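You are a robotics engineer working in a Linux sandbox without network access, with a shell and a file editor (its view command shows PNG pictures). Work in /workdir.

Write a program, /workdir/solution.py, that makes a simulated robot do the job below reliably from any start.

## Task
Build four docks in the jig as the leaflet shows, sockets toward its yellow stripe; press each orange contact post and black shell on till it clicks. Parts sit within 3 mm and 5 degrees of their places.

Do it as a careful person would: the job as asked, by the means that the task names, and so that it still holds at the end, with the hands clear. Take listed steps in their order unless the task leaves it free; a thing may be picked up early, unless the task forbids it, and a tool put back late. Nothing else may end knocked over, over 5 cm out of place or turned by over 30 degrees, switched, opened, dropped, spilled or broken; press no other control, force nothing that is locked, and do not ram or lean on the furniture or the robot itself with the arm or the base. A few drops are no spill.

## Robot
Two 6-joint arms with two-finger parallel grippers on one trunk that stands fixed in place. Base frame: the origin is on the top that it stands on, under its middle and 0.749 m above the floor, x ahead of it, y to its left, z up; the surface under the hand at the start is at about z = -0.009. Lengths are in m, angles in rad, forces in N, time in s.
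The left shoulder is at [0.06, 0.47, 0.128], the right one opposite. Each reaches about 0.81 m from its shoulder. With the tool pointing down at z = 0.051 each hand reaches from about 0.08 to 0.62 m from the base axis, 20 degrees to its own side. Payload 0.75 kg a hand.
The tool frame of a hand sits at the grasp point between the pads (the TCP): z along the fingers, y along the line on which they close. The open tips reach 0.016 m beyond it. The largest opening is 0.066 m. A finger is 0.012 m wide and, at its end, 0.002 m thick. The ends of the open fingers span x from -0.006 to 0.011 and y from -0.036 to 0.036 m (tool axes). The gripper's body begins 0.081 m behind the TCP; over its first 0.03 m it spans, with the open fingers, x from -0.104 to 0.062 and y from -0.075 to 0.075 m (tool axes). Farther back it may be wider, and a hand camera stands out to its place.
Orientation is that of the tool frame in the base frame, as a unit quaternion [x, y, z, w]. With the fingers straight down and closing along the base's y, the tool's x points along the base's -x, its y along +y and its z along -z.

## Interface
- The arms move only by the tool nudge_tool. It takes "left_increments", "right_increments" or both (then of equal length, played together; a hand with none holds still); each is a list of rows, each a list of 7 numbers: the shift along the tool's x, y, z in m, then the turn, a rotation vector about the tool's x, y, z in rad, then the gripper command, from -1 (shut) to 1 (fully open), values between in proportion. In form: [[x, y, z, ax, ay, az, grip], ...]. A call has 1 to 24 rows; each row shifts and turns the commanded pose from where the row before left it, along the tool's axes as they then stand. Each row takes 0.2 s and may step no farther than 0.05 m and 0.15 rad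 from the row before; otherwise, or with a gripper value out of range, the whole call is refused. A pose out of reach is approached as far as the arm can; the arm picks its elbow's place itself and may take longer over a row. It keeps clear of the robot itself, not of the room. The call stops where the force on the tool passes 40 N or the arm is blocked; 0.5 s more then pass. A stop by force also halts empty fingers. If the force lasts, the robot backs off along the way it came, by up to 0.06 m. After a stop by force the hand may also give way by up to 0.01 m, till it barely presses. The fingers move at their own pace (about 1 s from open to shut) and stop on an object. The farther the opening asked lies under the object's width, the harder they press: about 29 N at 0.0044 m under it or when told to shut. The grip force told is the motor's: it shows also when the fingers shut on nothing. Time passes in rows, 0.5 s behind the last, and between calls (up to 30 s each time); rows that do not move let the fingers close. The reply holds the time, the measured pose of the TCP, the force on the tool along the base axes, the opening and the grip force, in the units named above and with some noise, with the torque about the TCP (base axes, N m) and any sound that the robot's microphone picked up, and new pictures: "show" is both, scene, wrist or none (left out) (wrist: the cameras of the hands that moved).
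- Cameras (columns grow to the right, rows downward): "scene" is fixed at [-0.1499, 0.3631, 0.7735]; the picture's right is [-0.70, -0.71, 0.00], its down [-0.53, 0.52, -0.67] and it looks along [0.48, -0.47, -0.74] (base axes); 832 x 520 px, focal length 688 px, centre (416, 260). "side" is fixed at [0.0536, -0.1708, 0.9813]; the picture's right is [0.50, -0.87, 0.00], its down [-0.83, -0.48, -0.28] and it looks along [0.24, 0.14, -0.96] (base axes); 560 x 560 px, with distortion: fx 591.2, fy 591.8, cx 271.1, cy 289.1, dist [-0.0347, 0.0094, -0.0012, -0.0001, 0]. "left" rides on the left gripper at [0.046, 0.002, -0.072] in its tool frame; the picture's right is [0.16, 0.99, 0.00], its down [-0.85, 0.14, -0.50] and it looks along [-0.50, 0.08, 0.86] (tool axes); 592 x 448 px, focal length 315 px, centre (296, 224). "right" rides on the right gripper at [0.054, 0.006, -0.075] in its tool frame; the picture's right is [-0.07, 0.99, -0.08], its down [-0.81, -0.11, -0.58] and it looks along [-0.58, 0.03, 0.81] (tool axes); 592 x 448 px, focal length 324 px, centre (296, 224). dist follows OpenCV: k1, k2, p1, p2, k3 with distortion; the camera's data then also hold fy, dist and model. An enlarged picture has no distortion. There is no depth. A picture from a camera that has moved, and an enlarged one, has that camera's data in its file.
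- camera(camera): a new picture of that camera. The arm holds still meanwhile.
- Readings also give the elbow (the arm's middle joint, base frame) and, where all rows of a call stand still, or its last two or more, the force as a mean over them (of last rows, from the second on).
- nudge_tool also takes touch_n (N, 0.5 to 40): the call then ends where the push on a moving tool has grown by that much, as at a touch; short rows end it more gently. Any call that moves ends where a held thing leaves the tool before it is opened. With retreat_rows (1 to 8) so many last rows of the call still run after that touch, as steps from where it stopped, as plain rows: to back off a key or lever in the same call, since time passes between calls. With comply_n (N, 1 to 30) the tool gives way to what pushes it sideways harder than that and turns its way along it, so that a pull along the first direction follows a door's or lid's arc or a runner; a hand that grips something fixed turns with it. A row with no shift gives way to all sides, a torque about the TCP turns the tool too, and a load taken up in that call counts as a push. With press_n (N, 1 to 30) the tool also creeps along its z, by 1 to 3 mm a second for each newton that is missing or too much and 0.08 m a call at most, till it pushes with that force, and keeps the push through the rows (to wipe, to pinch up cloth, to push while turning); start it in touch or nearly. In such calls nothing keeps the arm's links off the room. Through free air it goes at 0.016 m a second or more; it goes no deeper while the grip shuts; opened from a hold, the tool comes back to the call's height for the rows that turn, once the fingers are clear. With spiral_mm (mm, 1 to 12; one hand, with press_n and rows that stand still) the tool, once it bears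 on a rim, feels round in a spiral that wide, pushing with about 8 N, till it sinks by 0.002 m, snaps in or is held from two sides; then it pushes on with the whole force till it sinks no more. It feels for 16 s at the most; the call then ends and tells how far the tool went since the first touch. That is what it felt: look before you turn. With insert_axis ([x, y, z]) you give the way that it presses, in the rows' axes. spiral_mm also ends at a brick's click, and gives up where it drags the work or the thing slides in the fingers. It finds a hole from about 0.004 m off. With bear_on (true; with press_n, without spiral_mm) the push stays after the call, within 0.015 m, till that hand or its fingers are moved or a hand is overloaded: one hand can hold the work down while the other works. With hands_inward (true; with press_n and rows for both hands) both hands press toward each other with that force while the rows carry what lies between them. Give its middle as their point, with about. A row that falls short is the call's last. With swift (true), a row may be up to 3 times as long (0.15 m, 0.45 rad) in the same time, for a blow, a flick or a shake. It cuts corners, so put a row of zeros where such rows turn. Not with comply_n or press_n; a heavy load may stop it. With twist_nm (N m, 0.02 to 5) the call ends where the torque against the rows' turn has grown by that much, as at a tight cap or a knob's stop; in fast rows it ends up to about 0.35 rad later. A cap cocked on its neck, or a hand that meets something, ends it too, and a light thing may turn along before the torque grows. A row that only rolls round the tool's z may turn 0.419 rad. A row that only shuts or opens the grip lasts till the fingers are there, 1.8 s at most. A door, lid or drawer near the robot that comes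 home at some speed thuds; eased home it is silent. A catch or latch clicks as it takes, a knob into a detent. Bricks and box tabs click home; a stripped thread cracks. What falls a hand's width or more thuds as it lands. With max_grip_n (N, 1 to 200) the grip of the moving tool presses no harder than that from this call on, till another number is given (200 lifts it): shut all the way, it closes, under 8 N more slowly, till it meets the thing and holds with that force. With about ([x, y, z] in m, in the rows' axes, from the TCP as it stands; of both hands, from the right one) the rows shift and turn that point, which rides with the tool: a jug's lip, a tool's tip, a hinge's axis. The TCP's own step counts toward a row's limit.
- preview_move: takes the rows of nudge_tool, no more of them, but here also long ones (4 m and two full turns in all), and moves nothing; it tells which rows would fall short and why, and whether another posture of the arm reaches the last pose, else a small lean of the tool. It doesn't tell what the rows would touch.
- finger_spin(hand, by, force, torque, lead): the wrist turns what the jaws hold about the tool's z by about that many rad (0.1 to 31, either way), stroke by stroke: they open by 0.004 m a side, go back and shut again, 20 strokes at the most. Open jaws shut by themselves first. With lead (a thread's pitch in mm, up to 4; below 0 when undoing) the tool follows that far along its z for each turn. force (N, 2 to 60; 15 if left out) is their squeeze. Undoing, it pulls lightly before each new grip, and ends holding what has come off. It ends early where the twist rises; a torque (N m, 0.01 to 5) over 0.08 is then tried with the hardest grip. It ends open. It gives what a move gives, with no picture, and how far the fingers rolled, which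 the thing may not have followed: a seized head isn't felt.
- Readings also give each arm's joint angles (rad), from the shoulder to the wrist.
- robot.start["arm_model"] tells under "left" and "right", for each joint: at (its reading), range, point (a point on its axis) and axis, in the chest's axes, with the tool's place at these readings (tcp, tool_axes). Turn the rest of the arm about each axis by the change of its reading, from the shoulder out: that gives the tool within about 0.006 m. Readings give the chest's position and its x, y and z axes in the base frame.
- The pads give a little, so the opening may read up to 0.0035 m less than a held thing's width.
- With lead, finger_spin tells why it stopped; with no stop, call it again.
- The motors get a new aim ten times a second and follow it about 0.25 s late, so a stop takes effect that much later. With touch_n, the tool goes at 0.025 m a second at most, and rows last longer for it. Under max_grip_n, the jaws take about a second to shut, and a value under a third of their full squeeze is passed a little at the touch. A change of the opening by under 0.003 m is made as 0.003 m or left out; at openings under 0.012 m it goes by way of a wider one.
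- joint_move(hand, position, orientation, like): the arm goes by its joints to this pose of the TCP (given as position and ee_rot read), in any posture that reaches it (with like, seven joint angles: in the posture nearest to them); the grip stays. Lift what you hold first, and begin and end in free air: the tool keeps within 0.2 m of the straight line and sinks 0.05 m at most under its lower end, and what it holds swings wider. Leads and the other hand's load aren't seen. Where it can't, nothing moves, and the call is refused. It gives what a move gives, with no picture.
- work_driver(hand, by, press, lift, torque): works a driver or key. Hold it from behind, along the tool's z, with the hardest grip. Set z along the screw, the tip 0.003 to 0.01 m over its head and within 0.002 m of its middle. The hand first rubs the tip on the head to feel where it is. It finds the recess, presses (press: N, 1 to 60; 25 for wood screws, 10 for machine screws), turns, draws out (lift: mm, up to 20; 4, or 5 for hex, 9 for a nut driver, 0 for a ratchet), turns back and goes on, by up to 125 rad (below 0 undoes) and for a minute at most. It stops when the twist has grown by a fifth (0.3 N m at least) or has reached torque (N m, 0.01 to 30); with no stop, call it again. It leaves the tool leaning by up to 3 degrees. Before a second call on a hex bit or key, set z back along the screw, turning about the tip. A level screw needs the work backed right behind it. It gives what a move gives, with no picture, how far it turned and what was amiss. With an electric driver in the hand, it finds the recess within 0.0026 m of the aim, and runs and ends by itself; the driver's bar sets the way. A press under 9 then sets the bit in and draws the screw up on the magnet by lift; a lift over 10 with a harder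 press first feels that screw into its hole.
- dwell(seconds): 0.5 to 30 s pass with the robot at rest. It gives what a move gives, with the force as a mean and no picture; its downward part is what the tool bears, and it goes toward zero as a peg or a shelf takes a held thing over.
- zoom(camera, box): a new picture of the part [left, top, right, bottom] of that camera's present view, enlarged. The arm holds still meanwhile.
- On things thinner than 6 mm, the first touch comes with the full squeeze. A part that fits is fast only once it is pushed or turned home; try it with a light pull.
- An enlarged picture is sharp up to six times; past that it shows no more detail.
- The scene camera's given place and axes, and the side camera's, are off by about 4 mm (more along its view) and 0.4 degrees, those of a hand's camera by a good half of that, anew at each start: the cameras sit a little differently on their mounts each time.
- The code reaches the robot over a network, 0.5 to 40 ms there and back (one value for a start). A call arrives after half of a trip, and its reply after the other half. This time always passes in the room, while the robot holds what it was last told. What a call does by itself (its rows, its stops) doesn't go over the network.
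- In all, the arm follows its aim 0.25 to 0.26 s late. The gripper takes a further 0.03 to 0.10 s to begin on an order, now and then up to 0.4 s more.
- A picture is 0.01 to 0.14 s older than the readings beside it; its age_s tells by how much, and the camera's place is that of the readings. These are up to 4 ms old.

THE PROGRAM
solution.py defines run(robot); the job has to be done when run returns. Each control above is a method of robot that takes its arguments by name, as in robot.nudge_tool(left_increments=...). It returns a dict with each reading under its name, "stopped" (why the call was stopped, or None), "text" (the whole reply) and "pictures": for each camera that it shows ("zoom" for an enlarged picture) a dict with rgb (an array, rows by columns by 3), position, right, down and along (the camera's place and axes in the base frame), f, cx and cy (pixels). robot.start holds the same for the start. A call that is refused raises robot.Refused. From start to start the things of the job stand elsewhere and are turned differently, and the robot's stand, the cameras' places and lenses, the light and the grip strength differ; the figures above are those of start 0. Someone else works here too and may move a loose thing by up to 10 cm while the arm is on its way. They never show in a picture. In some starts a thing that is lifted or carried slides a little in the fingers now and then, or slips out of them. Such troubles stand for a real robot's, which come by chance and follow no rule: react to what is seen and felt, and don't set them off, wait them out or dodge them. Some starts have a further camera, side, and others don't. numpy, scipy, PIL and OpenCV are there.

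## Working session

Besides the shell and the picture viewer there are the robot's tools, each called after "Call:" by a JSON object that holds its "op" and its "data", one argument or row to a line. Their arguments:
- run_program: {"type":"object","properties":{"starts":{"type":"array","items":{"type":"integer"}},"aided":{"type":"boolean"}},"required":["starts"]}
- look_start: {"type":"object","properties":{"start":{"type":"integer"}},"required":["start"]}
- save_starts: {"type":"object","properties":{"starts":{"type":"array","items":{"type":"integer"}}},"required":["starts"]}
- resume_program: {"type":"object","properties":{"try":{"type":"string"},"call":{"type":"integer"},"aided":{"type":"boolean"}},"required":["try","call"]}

Start 0 reads:
time: 0.0
left_position: [0.3288, 0.1326, 0.2658]
left_ee_rot: [0.0, 1.0, 0.005, -0.004]
left_wrist_force: [0.2, -0.1, -1.0]
left_moment: [0.03, -0.01, 0.03]
left_width: 0.066
left_grasp_force: 0.0
left_joint angles: [0.897, 0.284, 0.0, 1.065, 0.002, 1.806, 0.897]
left_elbow: [0.1481, 0.3591, 0.3992]
right_position: [0.3037, -0.1826, 0.2477]
right_ee_rot: [0.0, 1.0, -0.005, -0.003]
right_wrist_force: [-1.2, 0.8, -0.2]
right_moment: [0.02, 0.01, -0.02]
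right_width: 0.066
right_grasp_force: 0.0
right_joint angles: [0.867, 0.07, 0.0, 1.419, 0.0, 1.665, 0.866]
right_elbow: [0.112, -0.409, 0.423]
chest position: [-0.0, -0.0001, 0.128]
chest axes: [[1.0, -0.0003, 0.0], [0.0003, 1.0, 0.0], [0.0, 0.0, 1.0]]
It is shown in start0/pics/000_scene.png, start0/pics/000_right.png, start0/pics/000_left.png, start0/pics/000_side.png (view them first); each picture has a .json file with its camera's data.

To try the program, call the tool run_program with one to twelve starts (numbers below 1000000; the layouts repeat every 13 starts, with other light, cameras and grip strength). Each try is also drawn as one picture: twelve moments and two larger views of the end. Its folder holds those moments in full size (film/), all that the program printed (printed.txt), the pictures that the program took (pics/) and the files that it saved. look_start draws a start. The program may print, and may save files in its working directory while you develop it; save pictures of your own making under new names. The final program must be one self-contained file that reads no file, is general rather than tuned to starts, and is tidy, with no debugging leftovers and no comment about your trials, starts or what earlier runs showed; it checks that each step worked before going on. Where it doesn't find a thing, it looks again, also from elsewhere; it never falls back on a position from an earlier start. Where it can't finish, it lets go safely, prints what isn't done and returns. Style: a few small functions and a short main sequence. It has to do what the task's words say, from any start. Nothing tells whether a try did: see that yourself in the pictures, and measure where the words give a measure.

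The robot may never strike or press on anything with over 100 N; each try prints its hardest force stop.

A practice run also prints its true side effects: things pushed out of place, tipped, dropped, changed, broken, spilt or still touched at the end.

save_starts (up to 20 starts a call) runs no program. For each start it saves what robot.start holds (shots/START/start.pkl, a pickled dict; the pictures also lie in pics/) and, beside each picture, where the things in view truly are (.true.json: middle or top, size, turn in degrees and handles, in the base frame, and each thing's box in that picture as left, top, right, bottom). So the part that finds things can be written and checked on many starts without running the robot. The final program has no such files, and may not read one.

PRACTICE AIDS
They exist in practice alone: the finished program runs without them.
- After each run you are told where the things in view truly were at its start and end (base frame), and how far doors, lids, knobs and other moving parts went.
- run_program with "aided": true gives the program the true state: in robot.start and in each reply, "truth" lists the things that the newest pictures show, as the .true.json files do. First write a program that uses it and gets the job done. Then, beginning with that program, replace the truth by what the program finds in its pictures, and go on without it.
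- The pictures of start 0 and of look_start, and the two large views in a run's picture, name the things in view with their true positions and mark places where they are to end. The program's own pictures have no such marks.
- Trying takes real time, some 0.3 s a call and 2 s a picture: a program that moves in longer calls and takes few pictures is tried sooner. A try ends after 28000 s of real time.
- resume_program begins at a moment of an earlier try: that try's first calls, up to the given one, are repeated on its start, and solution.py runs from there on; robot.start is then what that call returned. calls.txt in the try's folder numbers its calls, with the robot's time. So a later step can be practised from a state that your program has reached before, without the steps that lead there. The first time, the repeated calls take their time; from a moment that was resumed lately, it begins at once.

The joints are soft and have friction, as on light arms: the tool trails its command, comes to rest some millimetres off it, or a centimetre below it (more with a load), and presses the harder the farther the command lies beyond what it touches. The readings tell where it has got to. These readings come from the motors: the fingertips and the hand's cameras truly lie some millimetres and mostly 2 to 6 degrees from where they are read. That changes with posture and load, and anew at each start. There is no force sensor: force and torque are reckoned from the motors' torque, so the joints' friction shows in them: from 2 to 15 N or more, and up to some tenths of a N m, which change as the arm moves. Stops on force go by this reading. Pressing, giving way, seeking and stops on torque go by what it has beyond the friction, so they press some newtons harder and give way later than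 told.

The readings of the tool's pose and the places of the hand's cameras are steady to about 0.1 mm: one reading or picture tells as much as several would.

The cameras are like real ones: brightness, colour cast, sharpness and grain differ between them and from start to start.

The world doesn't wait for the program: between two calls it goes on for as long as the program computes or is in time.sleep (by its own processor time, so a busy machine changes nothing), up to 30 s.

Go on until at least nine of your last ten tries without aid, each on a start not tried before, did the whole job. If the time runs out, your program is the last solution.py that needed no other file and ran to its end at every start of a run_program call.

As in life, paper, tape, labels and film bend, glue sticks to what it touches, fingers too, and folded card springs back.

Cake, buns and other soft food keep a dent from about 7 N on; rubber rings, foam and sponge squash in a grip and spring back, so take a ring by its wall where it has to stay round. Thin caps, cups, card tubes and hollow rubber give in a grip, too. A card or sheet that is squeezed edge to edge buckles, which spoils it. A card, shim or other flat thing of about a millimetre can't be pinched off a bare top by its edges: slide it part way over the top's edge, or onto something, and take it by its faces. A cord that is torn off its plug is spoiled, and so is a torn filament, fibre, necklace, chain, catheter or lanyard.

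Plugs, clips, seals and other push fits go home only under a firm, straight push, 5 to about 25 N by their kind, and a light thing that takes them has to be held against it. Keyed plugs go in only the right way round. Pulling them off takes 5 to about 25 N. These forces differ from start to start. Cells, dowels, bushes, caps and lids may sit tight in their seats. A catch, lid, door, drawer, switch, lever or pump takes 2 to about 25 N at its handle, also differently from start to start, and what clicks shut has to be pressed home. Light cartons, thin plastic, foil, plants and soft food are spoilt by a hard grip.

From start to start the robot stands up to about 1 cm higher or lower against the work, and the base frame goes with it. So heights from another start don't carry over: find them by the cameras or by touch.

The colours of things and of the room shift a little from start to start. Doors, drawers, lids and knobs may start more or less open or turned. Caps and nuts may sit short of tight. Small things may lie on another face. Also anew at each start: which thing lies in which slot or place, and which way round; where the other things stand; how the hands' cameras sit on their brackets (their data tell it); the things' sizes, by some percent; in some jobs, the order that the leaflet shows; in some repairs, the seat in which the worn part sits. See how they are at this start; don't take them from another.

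```bash
cd /workdir; ls -laR . | head -50; for f in start0/pics/*.json; do echo $f; cat $f; echo; done; nproc; free -g; python3 --version; pip list 2>/dev/null
```

```text
.:
total 16
drwxr-xr-x  4 agent agent 4096 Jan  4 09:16 .
drwxr-xr-x 22 root  root  4096 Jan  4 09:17 ..
drwxr-xr-x  2 agent agent 4096 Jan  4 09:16 pics
drwxr-xr-x  3 agent agent 4096 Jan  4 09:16 start0

./pics:
total 8
drwxr-xr-x 2 agent agent 4096 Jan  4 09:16 .
drwxr-xr-x 4 agent agent 4096 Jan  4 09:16 ..

./start0:
total 12
drwxr-xr-x 3 agent agent 4096 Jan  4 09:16 .
drwxr-xr-x 4 agent agent 4096 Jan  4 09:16 ..
drwxr-xr-x 2 agent agent 4096 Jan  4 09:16 pics

./start0/pics:
total 1792
drwxr-xr-x 2 agent agent   4096 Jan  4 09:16 .
drwxr-xr-x 3 agent agent   4096 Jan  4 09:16 ..
-rw-r--r-- 1 agent agent    198 Jan  1  1970 000_left.json
-rw-r--r-- 1 agent agent 337488 Jan  1  1970 000_left.png
-rw-r--r-- 1 agent agent    197 Jan  1  1970 000_right.json
-rw-r--r-- 1 agent agent 414193 Jan  1  1970 000_right.png
-rw-r--r-- 1 agent agent    200 Jan  1  1970 000_scene.json
-rw-r--r-- 1 agent agent 636830 Jan  1  1970 000_scene.png
-rw-r--r-- 1 agent agent    279 Jan  1  1970 000_side.json
-rw-r--r-- 1 agent agent 411875 Jan  1  1970 000_side.png
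start0/pics/000_left.json
{"position": [0.2818, 0.1341, 0.3377], "right": [-0.1594, 0.9872, 0.0076], "down": [0.8577, 0.1348, 0.4962], "along": [0.4888, 0.0856, -0.8682], "f": 315.3, "cx": 296.0, "cy": 224.0, "age_s": 0.026}
start0/pics/000_right.json
{"position": [0.2496, -0.1751, 0.3243], "right": [0.0735, 0.9946, 0.0728], "down": [0.8122, -0.1021, 0.5744], "along": [0.5787, 0.017, -0.8153], "f": 324.5, "cx": 296.0, "cy": 224.0, "age_s": 0.05}
start0/pics/000_scene.json
{"position": [-0.1499, 0.3631, 0.7735], "right": [-0.7002, -0.7139, 0.0], "down": [-0.5288, 0.5186, -0.6719], "along": [0.4797, -0.4704, -0.7407], "f": 688.1, "cx": 416.0, "cy": 260.0, "age_s": 0.078}
start0/pics/000_side.json
{"position": [0.0536, -0.1708, 0.9813], "right": [0.4997, -0.8662, 0.0], "down": [-0.8318, -0.4799, -0.2789], "along": [0.2416, 0.1394, -0.9603], "f": 591.2, "cx": 271.1, "cy": 289.1, "fy": 591.8, "dist": [-0.0347, 0.0094, -0.0012, -0.0001, 0], "model": "radial", "age_s": 0.075}
2
               total        used        free      shared  buff/cache   available
Mem:               3           0           3           0           0           3
Swap:              0           0           0
Python 3.13.15
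```

View /workdir/start0/pics/000_scene.png

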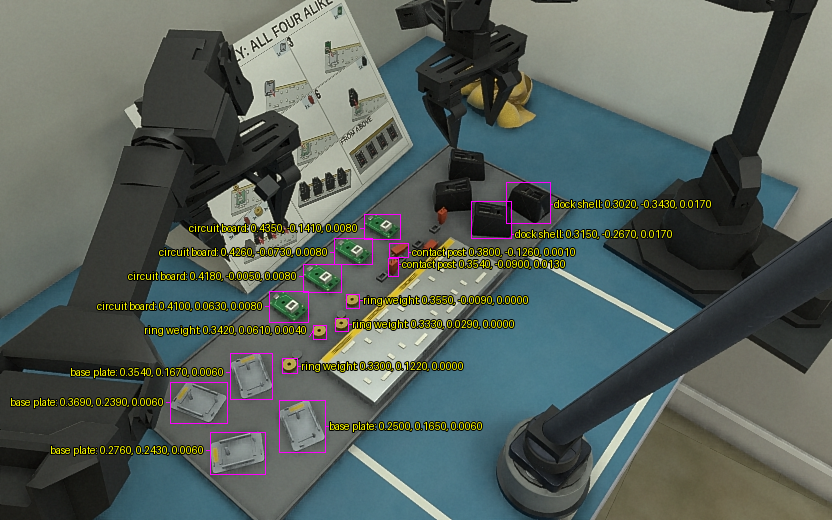

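View /workdir/start0/pics/000_right.png

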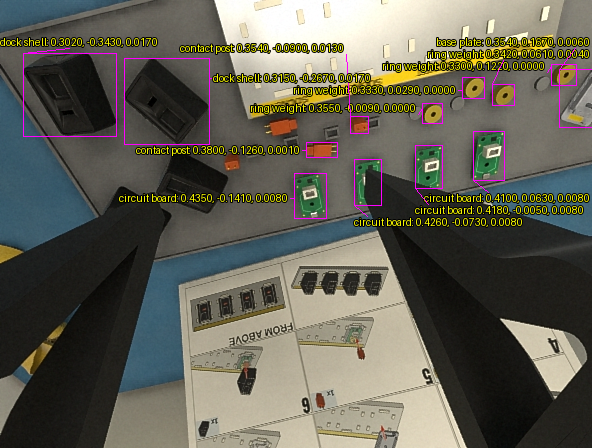

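View /workdir/start0/pics/000_left.png

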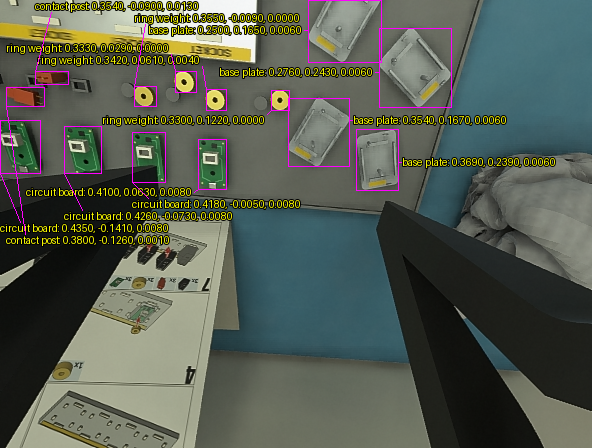

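View /workdir/start0/pics/000_side.png

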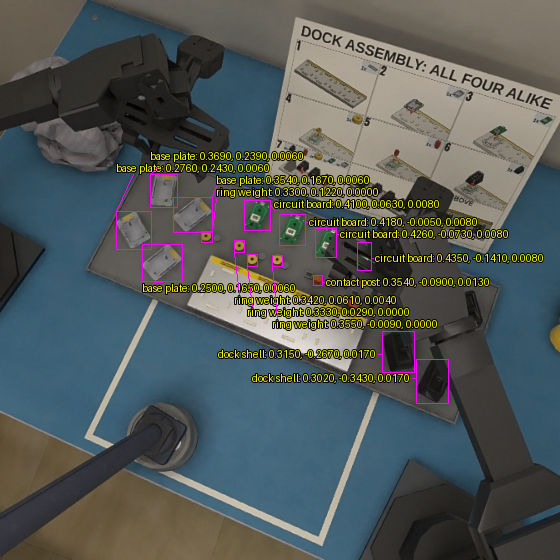

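Call:
{"op": "save_starts", "data": {
  "starts": [0,1,2,3,4,5,6,7,8,9,10,11,12,13,14,15,16,17,18,19]
}}

```text
shots/0: start.pkl, pics/000_scene.true.json, pics/000_right.true.json, pics/000_left.true.json, pics/000_side.true.json
shots/1: start.pkl, pics/000_scene.true.json, pics/000_right.true.json, pics/000_left.true.json, pics/000_side.true.json
shots/2: start.pkl, pics/000_scene.true.json, pics/000_right.true.json, pics/000_left.true.json, pics/000_side.true.json
shots/3: start.pkl, pics/000_scene.true.json, pics/000_right.true.json, pics/000_left.true.json, pics/000_side.true.json
shots/4: start.pkl, pics/000_scene.true.json, pics/000_right.true.json, pics/000_left.true.json, pics/000_side.true.json
shots/5: start.pkl, pics/000_scene.true.json, pics/000_right.true.json, pics/000_left.true.json, pics/000_side.true.json
shots/6: start.pkl, pics/000_scene.true.json, pics/000_right.true.json, pics/000_left.true.json, pics/000_side.true.json
shots/7: start.pkl, pics/000_scene.true.json, pics/000_right.true.json, pics/000_left.true.json, pics/000_side.true.json
shots/8: start.pkl, pics/000_scene.true.json, pics/000_right.true.json, pics/000_left.true.json, pics/000_side.true.json
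shots/9: start.pkl, pics/000_scene.true.json, pics/000_right.true.json, pics/000_left.true.json, pics/000_side.true.json
shots/10: start.pkl, pics/000_scene.true.json, pics/000_right.true.json, pics/000_left.true.json, pics/000_side.true.json
shots/11: start.pkl, pics/000_scene.true.json, pics/000_right.true.json, pics/000_left.true.json, pics/000_side.true.json
shots/12: start.pkl, pics/000_scene.true.json, pics/000_right.true.json, pics/000_left.true.json, pics/000_side.true.json
shots/13: start.pkl, pics/000_scene.true.json, pics/000_right.true.json, pics/000_left.true.json, pics/000_side.true.json
shots/14: start.pkl, pics/000_scene.true.json, pics/000_right.true.json, pics/000_left.true.json, pics/000_side.true.json
shots/15: start.pkl, pics/000_scene.true.json, pics/000_right.true.json, pics/000_left.true.json, pics/000_side.true.json
shots/16: start.pkl, pics/000_scene.true.json, pics/000_right.true.json, pics/000_left.true.json, pics/000_side.true.json
shots/17: start.pkl, pics/000_scene.true.json, pics/000_right.true.json, pics/000_left.true.json, pics/000_side.true.json
shots/18: start.pkl, pics/000_scene.true.json, pics/000_right.true.json, pics/000_left.true.json, pics/000_side.true.json
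shots/19: start.pkl, pics/000_scene.true.json, pics/000_right.true.json, pics/000_left.true.json, pics/000_side.true.json
```

```bash
cd /workdir; ls -R shots/0; cat shots/0/pics/*scene*.true.json; python3 -c "
import pickle
d=pickle.load(open('shots/0/start.pkl','rb'))
for k,v in d.items():
    if k=='pictures':
        for c,p in v.items(): print(c,{a:(b if a!='rgb' else b.shape) for a,b in p.items()})
    else: print(k,v)
"; python3 -c "
import numpy,scipy,cv2,PIL;print(numpy.__version__,scipy.__version__,cv2.__version__,PIL.__version__)"; python3 -c "import matplotlib"; python3 -c "import torch"; python3 -c "import mujoco"; which gcc g++ cc
```

```text
shots/0:
pics
start.pkl

shots/0/pics:
000_left.json
000_left.png
000_left.true.json
000_right.json
000_right.png
000_right.true.json
000_scene.json
000_scene.png
000_scene.true.json
000_side.json
000_side.png
000_side.true.json
{"time_s": 0.0, "things": [{"name": "base plate", "centre": [0.25, 0.165, 0.006], "size": [0.041, 0.062, 0.019], "yaw": -108.0, "tilt": 0, "foot_top_z": [-0.003, 0.016], "box": [279, 400, 325, 452]}, {"name": "circuit board", "centre": [0.41, 0.063, 0.008], "size": [0.028, 0.054, 0.01], "yaw": -83.0, "tilt": 0, "foot_top_z": [0.003, 0.013], "box": [269, 291, 308, 322]}, {"name": "ring weight", "centre": [0.33, 0.122, 0.0], "size": [0.018, 0.018, 0.008], "yaw": -154.0, "tilt": 0, "foot_top_z": [-0.003, 0.004], "box": [282, 358, 297, 373]}, {"name": "base plate", "centre": [0.276, 0.243, 0.006], "size": [0.041, 0.062, 0.019], "yaw": -29.0, "tilt": 0, "foot_top_z": [-0.003, 0.016], "box": [210, 432, 265, 474]}, {"name": "circuit board", "centre": [0.418, -0.005, 0.008], "size": [0.028, 0.054, 0.01], "yaw": -83.0, "tilt": 0, "foot_top_z": [0.003, 0.013], "box": [303, 264, 341, 292]}, {"name": "ring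 weight", "centre": [0.342, 0.061, 0.004], "size": [0.018, 0.018, 0.008], "yaw": -83.0, "tilt": 0, "foot_top_z": [0.0, 0.008], "box": [313, 325, 326, 339]}, {"name": "base plate", "centre": [0.354, 0.167, 0.006], "size": [0.041, 0.062, 0.019], "yaw": -109.0, "tilt": 0, "foot_top_z": [-0.003, 0.016], "box": [230, 353, 272, 399]}, {"name": "circuit board", "centre": [0.426, -0.073, 0.008], "size": [0.028, 0.054, 0.01], "yaw": -83.0, "tilt": 0, "foot_top_z": [0.003, 0.013], "box": [334, 238, 372, 264]}, {"name": "ring weight", "centre": [0.333, 0.029, 0.0], "size": [0.018, 0.018, 0.008], "yaw": -47.0, "tilt": 0, "foot_top_z": [-0.003, 0.004], "box": [335, 318, 348, 331]}, {"name": "base plate", "centre": [0.369, 0.239, 0.006], "size": [0.041, 0.062, 0.019], "yaw": -66.0, "tilt": 0, "foot_top_z": [-0.003, 0.016], "box": [170, 382, 227, 423]}, {"name": "circuit board", "centre": [0.435, -0.141, 0.008], "size": [0.028, 0.054, 0.01], "yaw": -83.0, "tilt": 0, "foot_top_z": [0.003, 0.013], "box": [364, 214, 400, 239]}, {"name": "ring weight", "centre": [0.355, -0.009, 0.0], "size": [0.018, 0.018, 0.008], "yaw": -35.0, "tilt": 0, "foot_top_z": [-0.003, 0.004], "box": [346, 294, 359, 308]}, {"name": "contact post", "centre": [0.354, -0.09, 0.013], "size": [0.013, 0.009, 0.032], "yaw": 96.0, "tilt": 0, "foot_top_z": [-0.003, 0.029], "box": [388, 258, 398, 276]}, {"name": "dock shell", "centre": [0.315, -0.267, 0.017], "size": [0.042, 0.063, 0.041], "yaw": -49.0, "tilt": 0, "foot_top_z": [-0.003, 0.038], "box": [471, 201, 511, 238]}, {"name": "contact post", "centre": [0.38, -0.126, 0.001], "size": [0.013, 0.009, 0.032], "yaw": 176.0, "tilt": 90, "foot_top_z": [-0.003, 0.005], "box": [389, 243, 408, 257]}, {"name": "dock shell", "centre": [0.302, -0.343, 0.017], "size": [0.042, 0.063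, 0.041], "yaw": 90.0, "tilt": 0, "foot_top_z": [-0.003, 0.038], "box": [506, 182, 550, 223]}]}stopped None
text time: 0.0
left_position: [0.3288, 0.1326, 0.2658]
left_ee_rot: [0.0, 1.0, 0.005, -0.004]
left_wrist_force: [0.2, -0.1, -1.0]
left_moment: [0.03, -0.01, 0.03]
left_width: 0.066
left_grasp_force: 0.0
left_joint angles: [0.897, 0.284, 0.0, 1.065, 0.002, 1.806, 0.897]
left_elbow: [0.1481, 0.3591, 0.3992]
right_position: [0.3037, -0.1826, 0.2477]
right_ee_rot: [0.0, 1.0, -0.005, -0.003]
right_wrist_force: [-1.2, 0.8, -0.2]
right_moment: [0.02, 0.01, -0.02]
right_width: 0.066
right_grasp_force: 0.0
right_joint angles: [0.867, 0.07, 0.0, 1.419, 0.0, 1.665, 0.866]
right_elbow: [0.112, -0.409, 0.423]
chest position: [-0.0, -0.0001, 0.128]
chest axes: [[1.0, -0.0003, 0.0], [0.0003, 1.0, 0.0], [0.0, 0.0, 1.0]]
time 0.0
left_position [0.3288, 0.1326, 0.2658]
left_ee_rot [0.0, 1.0, 0.005, -0.004]
left_wrist_force [0.2, -0.1, -1.0]
left_moment [0.03, -0.01, 0.03]
left_width 0.066
left_grasp_force 0.0
left_joint angles [0.897, 0.284, 0.0, 1.065, 0.002, 1.806, 0.897]
left_elbow [0.1481, 0.3591, 0.3992]
right_position [0.3037, -0.1826, 0.2477]
right_ee_rot [0.0, 1.0, -0.005, -0.003]
right_wrist_force [-1.2, 0.8, -0.2]
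right_moment [0.02, 0.01, -0.02]
right_width 0.066
right_grasp_force 0.0
right_joint angles [0.867, 0.07, 0.0, 1.419, 0.0, 1.665, 0.866]
right_elbow [0.112, -0.409, 0.423]
chest position [-0.0, -0.0001, 0.128]
chest axes [[1.0, -0.0003, 0.0], [0.0003, 1.0, 0.0], [0.0, 0.0, 1.0]]
scene {'position': array([-0.1499,  0.3631,  0.7735]), 'right': array([-0.7002, -0.7139,  0.    ]), 'down': array([-0.5288,  0.5186, -0.6719]), 'along': array([ 0.4797, -0.4704, -0.7407]), 'f': 688.1, 'cx': 416.0, 'cy': 260.0, 'age_s': 0.078, 'rgb': (520, 832, 3)}
right {'position': array([ 0.2496, -0.1751,  0.3243]), 'right': array([0.0735, 0.9946, 0.0728]), 'down': array([ 0.8122, -0.1021,  0.5744]), 'along': array([ 0.5787,  0.017 , -0.8153]), 'f': 324.5, 'cx': 296.0, 'cy': 224.0, 'age_s': 0.05, 'rgb': (448, 592, 3)}
left {'position': array([0.2818, 0.1341, 0.3377]), 'right': array([-0.1594,  0.9872,  0.0076]), 'down': array([0.8577, 0.1348, 0.4962]), 'along': array([ 0.4888,  0.0856, -0.8682]), 'f': 315.3, 'cx': 296.0, 'cy': 224.0, 'age_s': 0.026, 'rgb': (448, 592, 3)}
side {'position': array([ 0.0536, -0.1708,  0.9813]), 'right': array([ 0.4997, -0.8662,  0.    ]), 'down': array([-0.8318, -0.4799, -0.2789]), 'along': array([ 0.2416,  0.1394, -0.9603]), 'f': 591.2, 'cx': 271.1, 'cy': 289.1, 'fy': 591.8, 'dist': array([-0.0347,  0.0094, -0.0012, -0.0001,  0.    ]), 'model': 'radial', 'age_s': 0.075, 'rgb': (560, 560, 3)}
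arm_model {'left': {'at': [0.89727, 0.28449, 0.0, 1.06413, 0.0014, 1.80642, 0.89658], 'range': [[-3.05433, 3.05433], [-1.81514, 1.22173], [0.0, 0.0], [0.03491, 3.10669], [-3.05433, 3.05433], [-1.8326, 2.19911], [-3.05433, 3.05433]], 'point': [[0.06, 0.47, -0.048], [0.06, 0.47, 0.0], [0.06, 0.47, 0.0], [0.1482, 0.3595, 0.2713], [0.2698, 0.207, 0.3154], [0.3307, 0.1308, 0.3374], [0.3297, 0.1318, 0.2327]], 'axis': [[0.0, 0.0, -1.0], [0.7817, 0.6237, 0.0], [0.0, 0.0, 0.0], [0.7817, 0.6237, 0.0], [-0.6083, 0.7624, -0.2205], [0.7819, 0.6235, -0.0013], [0.0094, -0.0096, 0.9999]], 'slides': [False, False, False, False, False, False, False], 'tcp': [0.3289, 0.1327, 0.1377], 'tool_axes': [[-1.0, 0.0002, 0.0086], [0.0003, 1.0, 0.0096], [-0.0086, 0.0096, -0.9999]]}, 'right': {'at': [0.86778, 0.07034, 0.0, 1.41948, -0.0007, 1.66539, 0.86603], 'range': [[-3.05433, 3.05433], [-1.81514, 1.22173], [0.0, 0.0], [0.03491, 3.10669], [-3.05433, 3.05433], [-1.8326, 2.19911], [-3.05433, 3.05433]], 'point': [[0.06, -0.47, -0.048], [0.06, -0.47, 0.0], [0.06, -0.47, 0.0], [0.112, -0.4086, 0.2951], [0.2409, -0.2565, 0.3113], [0.3054, -0.1805, 0.3194], [0.3045, -0.1816, 0.2146]], 'axis': [[0.0, 0.0, 1.0], [-0.7629, 0.6465, 0.0], [0.0, 0.0, 0.0], [-0.7629, 0.6465, 0.0], [0.6444, 0.7604, 0.0809], [-0.7629, 0.6465, -0.0006], [-0.0083, -0.0108, -0.9999]], 'slides': [False, False, False, False, False, False, False], 'tcp': [0.3038, -0.1826, 0.1196], 'tool_axes': [[-1.0, -0.0009, 0.0076], [-0.001, 0.9999, -0.0108], [-0.0075, -0.0108, -0.9999]]}}
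2.3.5 1.16.1 4.12.0 12.3.0Traceback (most recent call last):
  File "<string>", line 1, in <module>
    import matplotlib
ModuleNotFoundError: No module named 'matplotlib'
Traceback (most recent call last):
  File "<string>", line 1, in <module>
    import torch
ModuleNotFoundError: No module named 'torch'
which: no gcc in (/usr/local/sbin:/usr/local/bin:/usr/sbin:/usr/bin:/sbin:/bin)
which: no g++ in (/usr/local/sbin:/usr/local/bin:/usr/sbin:/usr/bin:/sbin:/bin)
which: no cc in (/usr/local/sbin:/usr/local/bin:/usr/sbin:/usr/bin:/sbin:/bin)
```

```bash
cd /workdir; mkdir -p dev; cat > dev/mont.py <<'E'
import sys,cv2,numpy as np
def mont(ims,cols,scale=1.0):
    ims=[cv2.imread(i) if isinstance(i,str) else i for i in ims]
    if scale!=1: ims=[cv2.resize(i,None,fx=scale,fy=scale,interpolation=cv2.INTER_AREA if scale<1 else cv2.INTER_CUBIC) for i in ims]
    h=max(i.shape[0] for i in ims);w=max(i.shape[1] for i in ims)
    rows=(len(ims)+cols-1)//cols
    o=np.zeros((rows*h,cols*w,3),np.uint8)
    for k,i in enumerate(ims):
        o[k//cols*h:k//cols*h+i.shape[0],k%cols*w:k%cols*w+i.shape[1]]=i
    return o
if __name__=='__main__':
    cv2.imwrite(sys.argv[1],mont(sys.argv[4:],int(sys.argv[2]),float(sys.argv[3])))
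E
python3 dev/mont.py /tmp/a.png 3 0.75 shots/{1,2,3,4,5,6,7,8,9,10,11,12}/pics/000_scene.png
cat > solution.py <<'E'
def run(robot):
    for cam,box in [('side',[260,10,560,260]),('side',[285,30,385,120]),('side',[370,50,470,140]),('side',[460,80,560,170]),('side',[275,85,375,175]),('side',[355,110,455,200]),('side',[445,135,545,225]),('side',[265,125,365,215]),
                    ('side',[180,245,380,380]),('scene',[310,230,520,410]),('scene',[160,340,330,480]),('scene',[420,140,560,240]),('scene',[360,190,470,290]),('scene',[260,260,370,380]),
                    ('right',[170,240,420,448]),('right',[10,40,240,220]),('right',[210,90,400,230]),('right',[380,60,592,200]),('right',[200,0,560,130]),('left',[270,0,460,200])]:
        r=robot.zoom(camera=cam,box=box)
        p=r['pictures']['zoom']
        print(cam,box,{a:(b if a!='rgb' else b.shape) for a,b in p.items()}, r['time'])
    print(r['text'])
E
```

```text
(no output)
```

View /tmp/a.png

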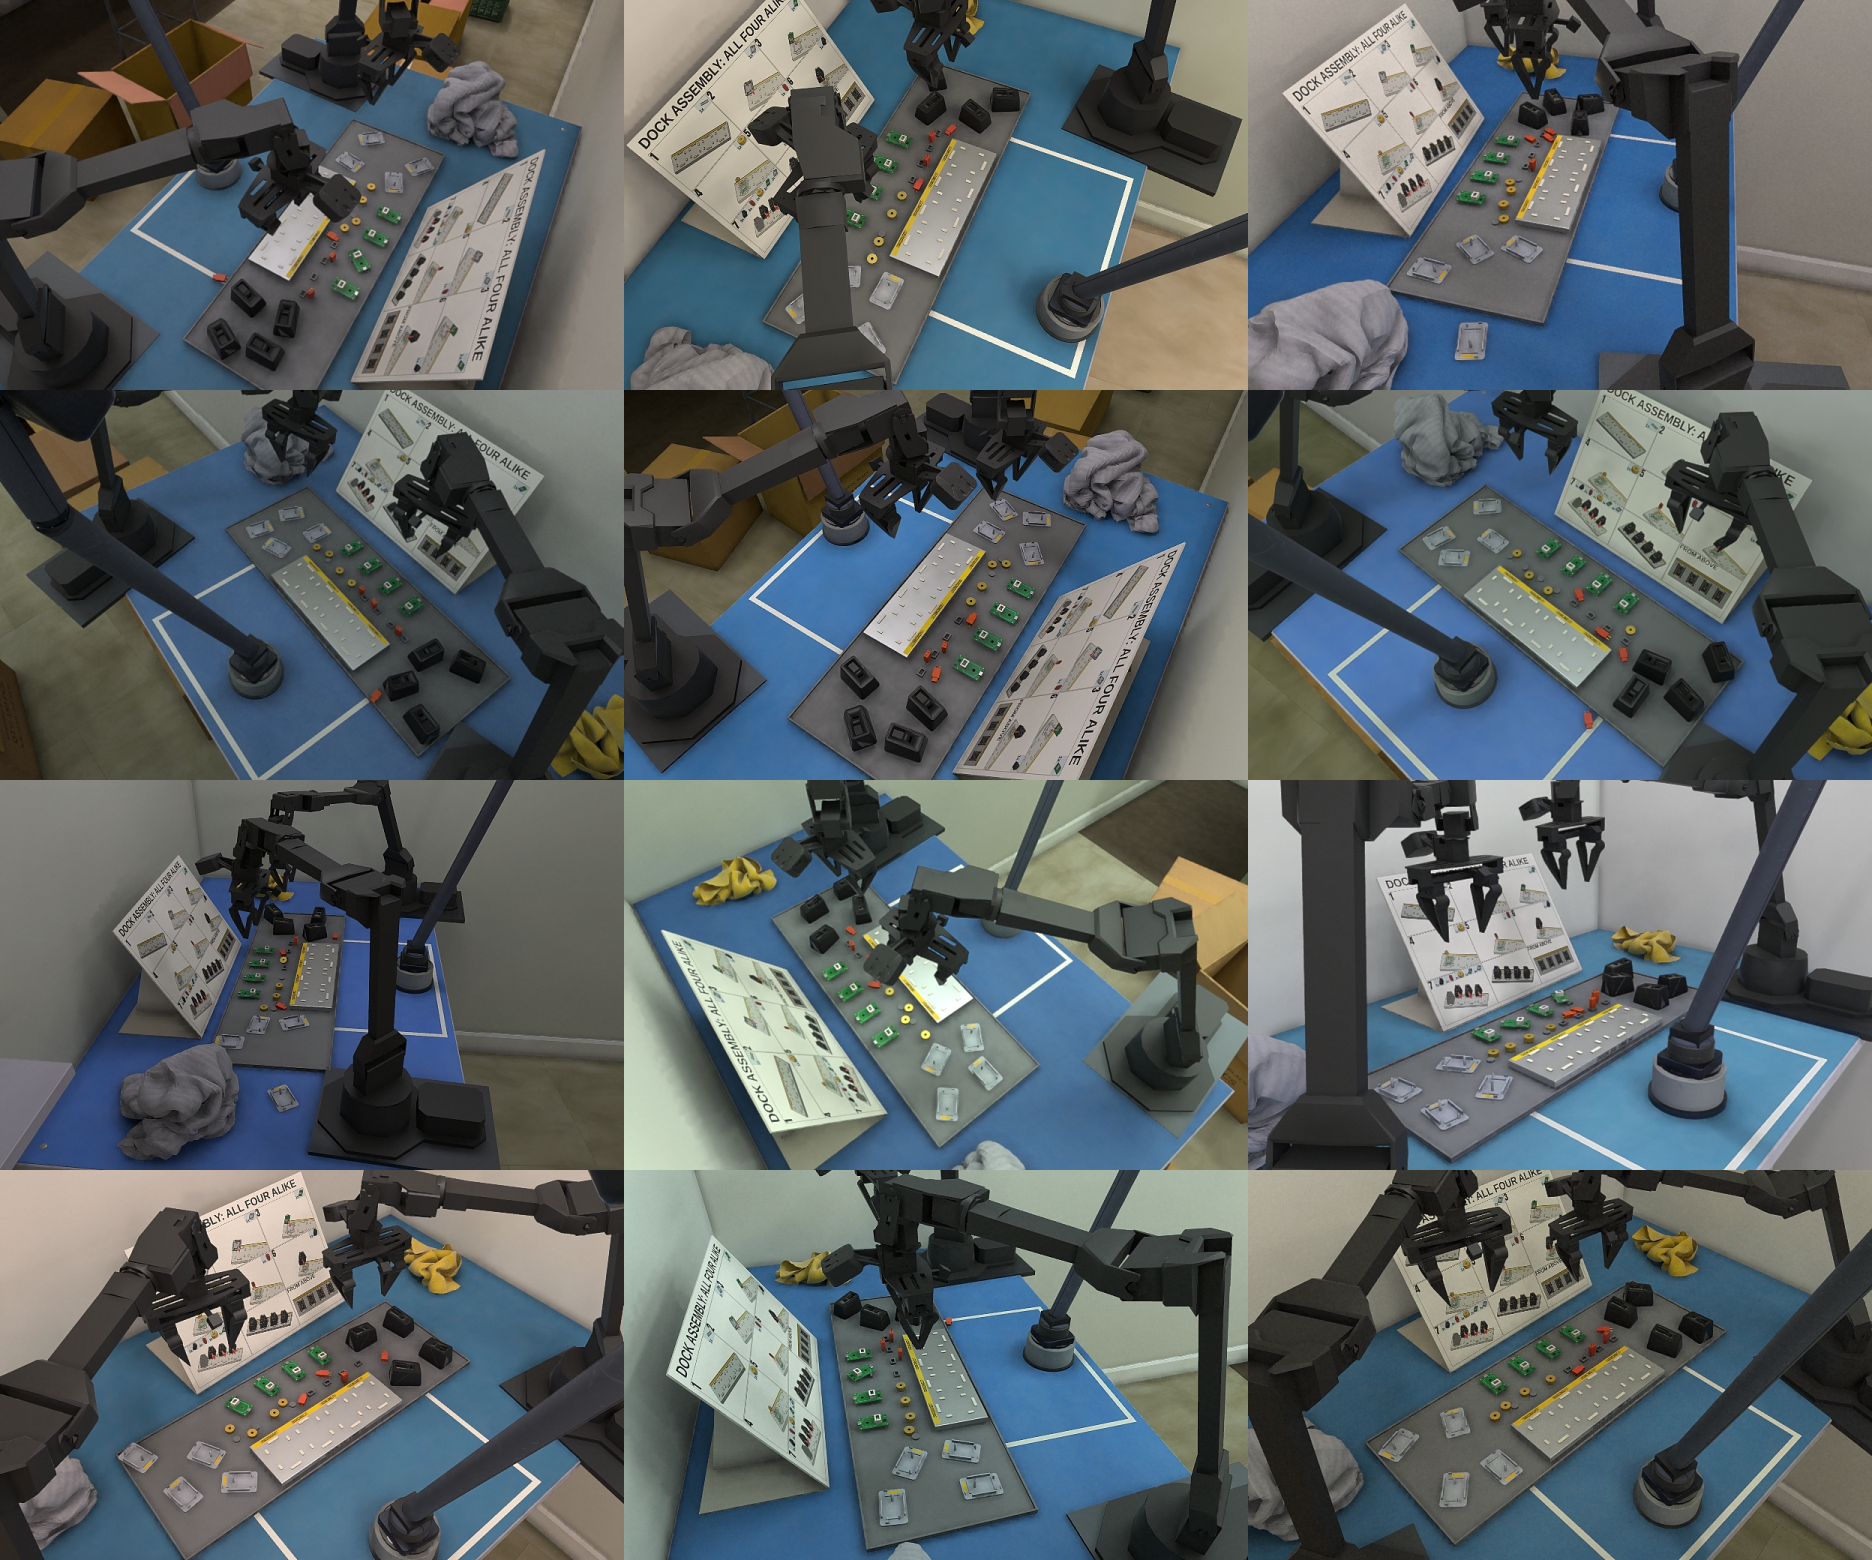

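Call:
{"op": "run_program", "data": {
  "starts": [0],
  "aided": true
}}

```text
start 0: the program crashed; ended at 0 s after 1 calls; force stops 0; side effects: none; picture: runs/002_start0/film.png
truly, at the start (base frame, m): base plate middle [0.25, 0.165, 0.006], turned -108.0 degrees; circuit board middle [0.41, 0.063, 0.008], turned -83.0 degrees; ring weight middle [0.33, 0.122, 0.0], turned -154.0 degrees; base plate middle [0.276, 0.243, 0.006], turned -29.0 degrees; circuit board middle [0.418, -0.005, 0.008], turned -83.0 degrees; ring weight middle [0.342, 0.061, 0.004], turned -83.0 degrees; base plate middle [0.354, 0.167, 0.006], turned -109.0 degrees; circuit board middle [0.426, -0.073, 0.008], turned -83.0 degrees; ring weight middle [0.333, 0.029, 0.0], turned -47.0 degrees; base plate middle [0.369, 0.239, 0.006], turned -66.0 degrees; circuit board middle [0.435, -0.141, 0.008], turned -83.0 degrees; ring weight middle [0.355, -0.009, 0.0], turned -35.0 degrees; contact post middle [0.354, -0.09, 0.013], turned 96.0 degrees; dock shell middle [0.315, -0.267, 0.017], turned -49.0 degrees; contact post middle [0.38, -0.126, 0.001], turned 176.0 degrees; dock shell middle [0.302, -0.343, 0.017], turned 90.0 degrees
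truly, at the end (base frame, m): base plate middle [0.25, 0.165, 0.006], turned -108.0 degrees; circuit board middle [0.41, 0.063, 0.008], turned -83.0 degrees; ring weight middle [0.33, 0.122, 0.0], turned -154.0 degrees; base plate middle [0.276, 0.243, 0.006], turned -29.0 degrees; circuit board middle [0.418, -0.005, 0.008], turned -83.0 degrees; ring weight middle [0.342, 0.061, 0.004], turned -83.0 degrees; base plate middle [0.354, 0.167, 0.006], turned -109.0 degrees; circuit board middle [0.426, -0.073, 0.008], turned -83.0 degrees; ring weight middle [0.333, 0.029, 0.0], turned -47.0 degrees; base plate middle [0.369, 0.239, 0.006], turned -66.0 degrees; circuit board middle [0.435, -0.141, 0.008], turned -83.0 degrees; ring weight middle [0.355, -0.009, 0.0], turned -35.0 degrees; contact post middle [0.354, -0.09, 0.013], turned 96.0 degrees; dock shell middle [0.315, -0.267, 0.017], turned -49.0 degrees; contact post middle [0.38, -0.126, 0.001], turned 176.0 degrees; dock shell middle [0.302, -0.343, 0.017], turned 90.0 degrees
Traceback (most recent call last):
  File "solution.py", line 7, in run
    print(cam,box,{a:(b if a!='rgb' else b.shape) for a,b in p.items()}, r['time'])
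                                                                         ~^^^^^^^^
KeyError: 'time'
```

```bash
cd /workdir; sed -i "s/, r\['time'\])/, list(r))/" solution.py; cat solution.py | tail -3
```

```text
        p=r['pictures']['zoom']
        print(cam,box,{a:(b if a!='rgb' else b.shape) for a,b in p.items()}, list(r))
    print(r['text'])
```

Call:
{"op": "run_program", "data": {
  "starts": [0],
  "aided": true
}}

```text
start 0: the program ran to its end; ended at 1 s after 20 calls; force stops 0; side effects: none; picture: runs/003_start0/film.png
truly, at the start (base frame, m): base plate middle [0.25, 0.165, 0.006], turned -108.0 degrees; circuit board middle [0.41, 0.063, 0.008], turned -83.0 degrees; ring weight middle [0.33, 0.122, 0.0], turned -154.0 degrees; base plate middle [0.276, 0.243, 0.006], turned -29.0 degrees; circuit board middle [0.418, -0.005, 0.008], turned -83.0 degrees; ring weight middle [0.342, 0.061, 0.004], turned -83.0 degrees; base plate middle [0.354, 0.167, 0.006], turned -109.0 degrees; circuit board middle [0.426, -0.073, 0.008], turned -83.0 degrees; ring weight middle [0.333, 0.029, 0.0], turned -47.0 degrees; base plate middle [0.369, 0.239, 0.006], turned -66.0 degrees; circuit board middle [0.435, -0.141, 0.008], turned -83.0 degrees; ring weight middle [0.355, -0.009, 0.0], turned -35.0 degrees; contact post middle [0.354, -0.09, 0.013], turned 96.0 degrees; dock shell middle [0.315, -0.267, 0.017], turned -49.0 degrees; contact post middle [0.38, -0.126, 0.001], turned 176.0 degrees; dock shell middle [0.302, -0.343, 0.017], turned 90.0 degrees
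truly, at the end (base frame, m): base plate middle [0.25, 0.165, 0.006], turned -108.0 degrees; circuit board middle [0.41, 0.063, 0.008], turned -83.0 degrees; ring weight middle [0.33, 0.122, 0.0], turned -154.0 degrees; base plate middle [0.276, 0.243, 0.006], turned -29.0 degrees; circuit board middle [0.418, -0.005, 0.008], turned -83.0 degrees; ring weight middle [0.342, 0.061, 0.004], turned -83.0 degrees; base plate middle [0.354, 0.167, 0.006], turned -109.0 degrees; circuit board middle [0.426, -0.073, 0.008], turned -83.0 degrees; ring weight middle [0.333, 0.029, 0.0], turned -47.0 degrees; base plate middle [0.369, 0.239, 0.006], turned -66.0 degrees; circuit board middle [0.435, -0.141, 0.008], turned -83.0 degrees; ring weight middle [0.355, -0.009, 0.0], turned -35.0 degrees; contact post middle [0.354, -0.09, 0.013], turned 96.0 degrees; dock shell middle [0.315, -0.267, 0.017], turned -49.0 degrees; contact post middle [0.38, -0.126, 0.001], turned 176.0 degrees; dock shell middle [0.302, -0.343, 0.017], turned 90.0 degrees
186, -0.6719]), 'along': array([ 0.4797, -0.4704, -0.7407]), 'f': 2981.7, 'cx': 853.7, 'cy': 0.0, 'age_s': 0.063, 'rgb': (520, 832, 3)} ['stopped', 'text', '4.33 times; it has an f, cx and cy of its own', 'truth', 'pictures']
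right [170, 240, 420, 448] {'position': array([ 0.2496, -0.175 ,  0.3244]), 'right': array([0.0732, 0.9947, 0.0728]), 'down': array([ 0.8122, -0.1019,  0.5744]), 'along': array([ 0.5787,  0.0172, -0.8153]), 'f': 698.9, 'cx': 298.2, 'cy': -34.5, 'age_s': 0.031, 'rgb': (448, 592, 3)} ['stopped', 'text', '2.15 times; it has an f, cx and cy of its own', 'truth', 'pictures']
right [10, 40, 240, 220] {'position': array([ 0.2496, -0.175 ,  0.3244]), 'right': array([0.0732, 0.9947, 0.0728]), 'down': array([ 0.8122, -0.1019,  0.5744]), 'along': array([ 0.5787,  0.0172, -0.8153]), 'f': 807.7, 'cx': 721.6, 'cy': 458.0, 'age_s': 0.028, 'rgb': (448, 592, 3)} ['stopped', 'text', '2.49 times; it has an f, cx and cy of its own', 'truth', 'pictures']
right [210, 90, 400, 230] {'position': array([ 0.2496, -0.175 ,  0.3244]), 'right': array([0.0732, 0.9947, 0.0728]), 'down': array([ 0.8122, -0.1019,  0.5744]), 'along': array([ 0.5787,  0.0172, -0.8153]), 'f': 1011.1, 'cx': 268.0, 'cy': 423.4, 'age_s': 0.025, 'rgb': (448, 592, 3)} ['stopped', 'text', '3.12 times; it has an f, cx and cy of its own', 'truth', 'pictures']
right [380, 60, 592, 200] {'position': array([ 0.2496, -0.175 ,  0.3244]), 'right': array([0.0732, 0.9947, 0.0728]), 'down': array([ 0.8122, -0.1019,  0.5744]), 'along': array([ 0.5787,  0.0172, -0.8153]), 'f': 906.2, 'cx': -234.6, 'cy': 486.5, 'age_s': 0.021, 'rgb': (448, 592, 3)} ['stopped', 'text', '2.79 times; it has an f, cx and cy of its own', 'truth', 'pictures']
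right [200, 0, 560, 130] {'position': array([ 0.2496, -0.175 ,  0.3244]), 'right': array([0.0732, 0.9947, 0.0728]), 'down': array([ 0.8122, -0.1019,  0.5744]), 'along': array([ 0.5787,  0.0172, -0.8153]), 'f': 533.6, 'cx': 157.9, 'cy': 368.4, 'age_s': 0.018, 'rgb': (448, 592, 3)} ['stopped', 'text', '1.64 times; it has an f, cx and cy of its own', 'truth', 'pictures']
left [270, 0, 460, 200] {'position': array([0.2817, 0.1344, 0.3377]), 'right': array([-0.1599,  0.9871,  0.0092]), 'down': array([0.8579, 0.1344, 0.496 ]), 'along': array([ 0.4885,  0.0872, -0.8682]), 'f': 706.4, 'cx': 141.4, 'cy': 501.8, 'age_s': 0.024, 'rgb': (448, 592, 3)} ['stopped', 'text', '2.24 times; it has an f, cx and cy of its own', 'truth', 'pictures']
2.24 times; it has an f, cx and cy of its own
```

```bash
cd /workdir; ls -R runs/003_start0; cat runs/003_start0/calls.txt | head; python3 dev/mont.py /tmp/a.png 3 1 $(ls runs/003_start0/pics/*.png | grep -v 000_| head -9)
```

```text
runs/003_start0:
calls.txt
film
film.png
pics
printed.txt
solution.py

runs/003_start0/film:
00_0s.png
01_0s.png
02_0s.png
03_0s.png
04_0s.png
05_0s.png
06_1s.png
07_1s.png
08_1s.png
09_1s.png
10_1s.png
11_1s.png

runs/003_start0/pics:
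000_left.json
000_left.png
000_right.json
000_right.png
000_scene.json
000_scene.png
000_side.json
000_side.png
001_zoom.json
001_zoom.png
002_zoom.json
002_zoom.png
003_zoom.json
003_zoom.png
004_zoom.json
004_zoom.png
005_zoom.json
005_zoom.png
006_zoom.json
006_zoom.png
007_zoom.json
007_zoom.png
008_zoom.json
008_zoom.png
009_zoom.json
009_zoom.png
010_zoom.json
010_zoom.png
011_zoom.json
011_zoom.png
012_zoom.json
012_zoom.png
013_zoom.json
013_zoom.png
014_zoom.json
014_zoom.png
015_zoom.json
015_zoom.png
016_zoom.json
016_zoom.png
017_zoom.json
017_zoom.png
018_zoom.json
018_zoom.png
019_zoom.json
019_zoom.png
020_zoom.json
020_zoom.png
1 0.1 s zoom
2 0.1 s zoom
3 0.1 s zoom
4 0.1 s zoom
5 0.2 s zoom
6 0.2 s zoom
7 0.2 s zoom
8 0.2 s zoom
9 0.3 s zoom
10 0.3 s zoom
```

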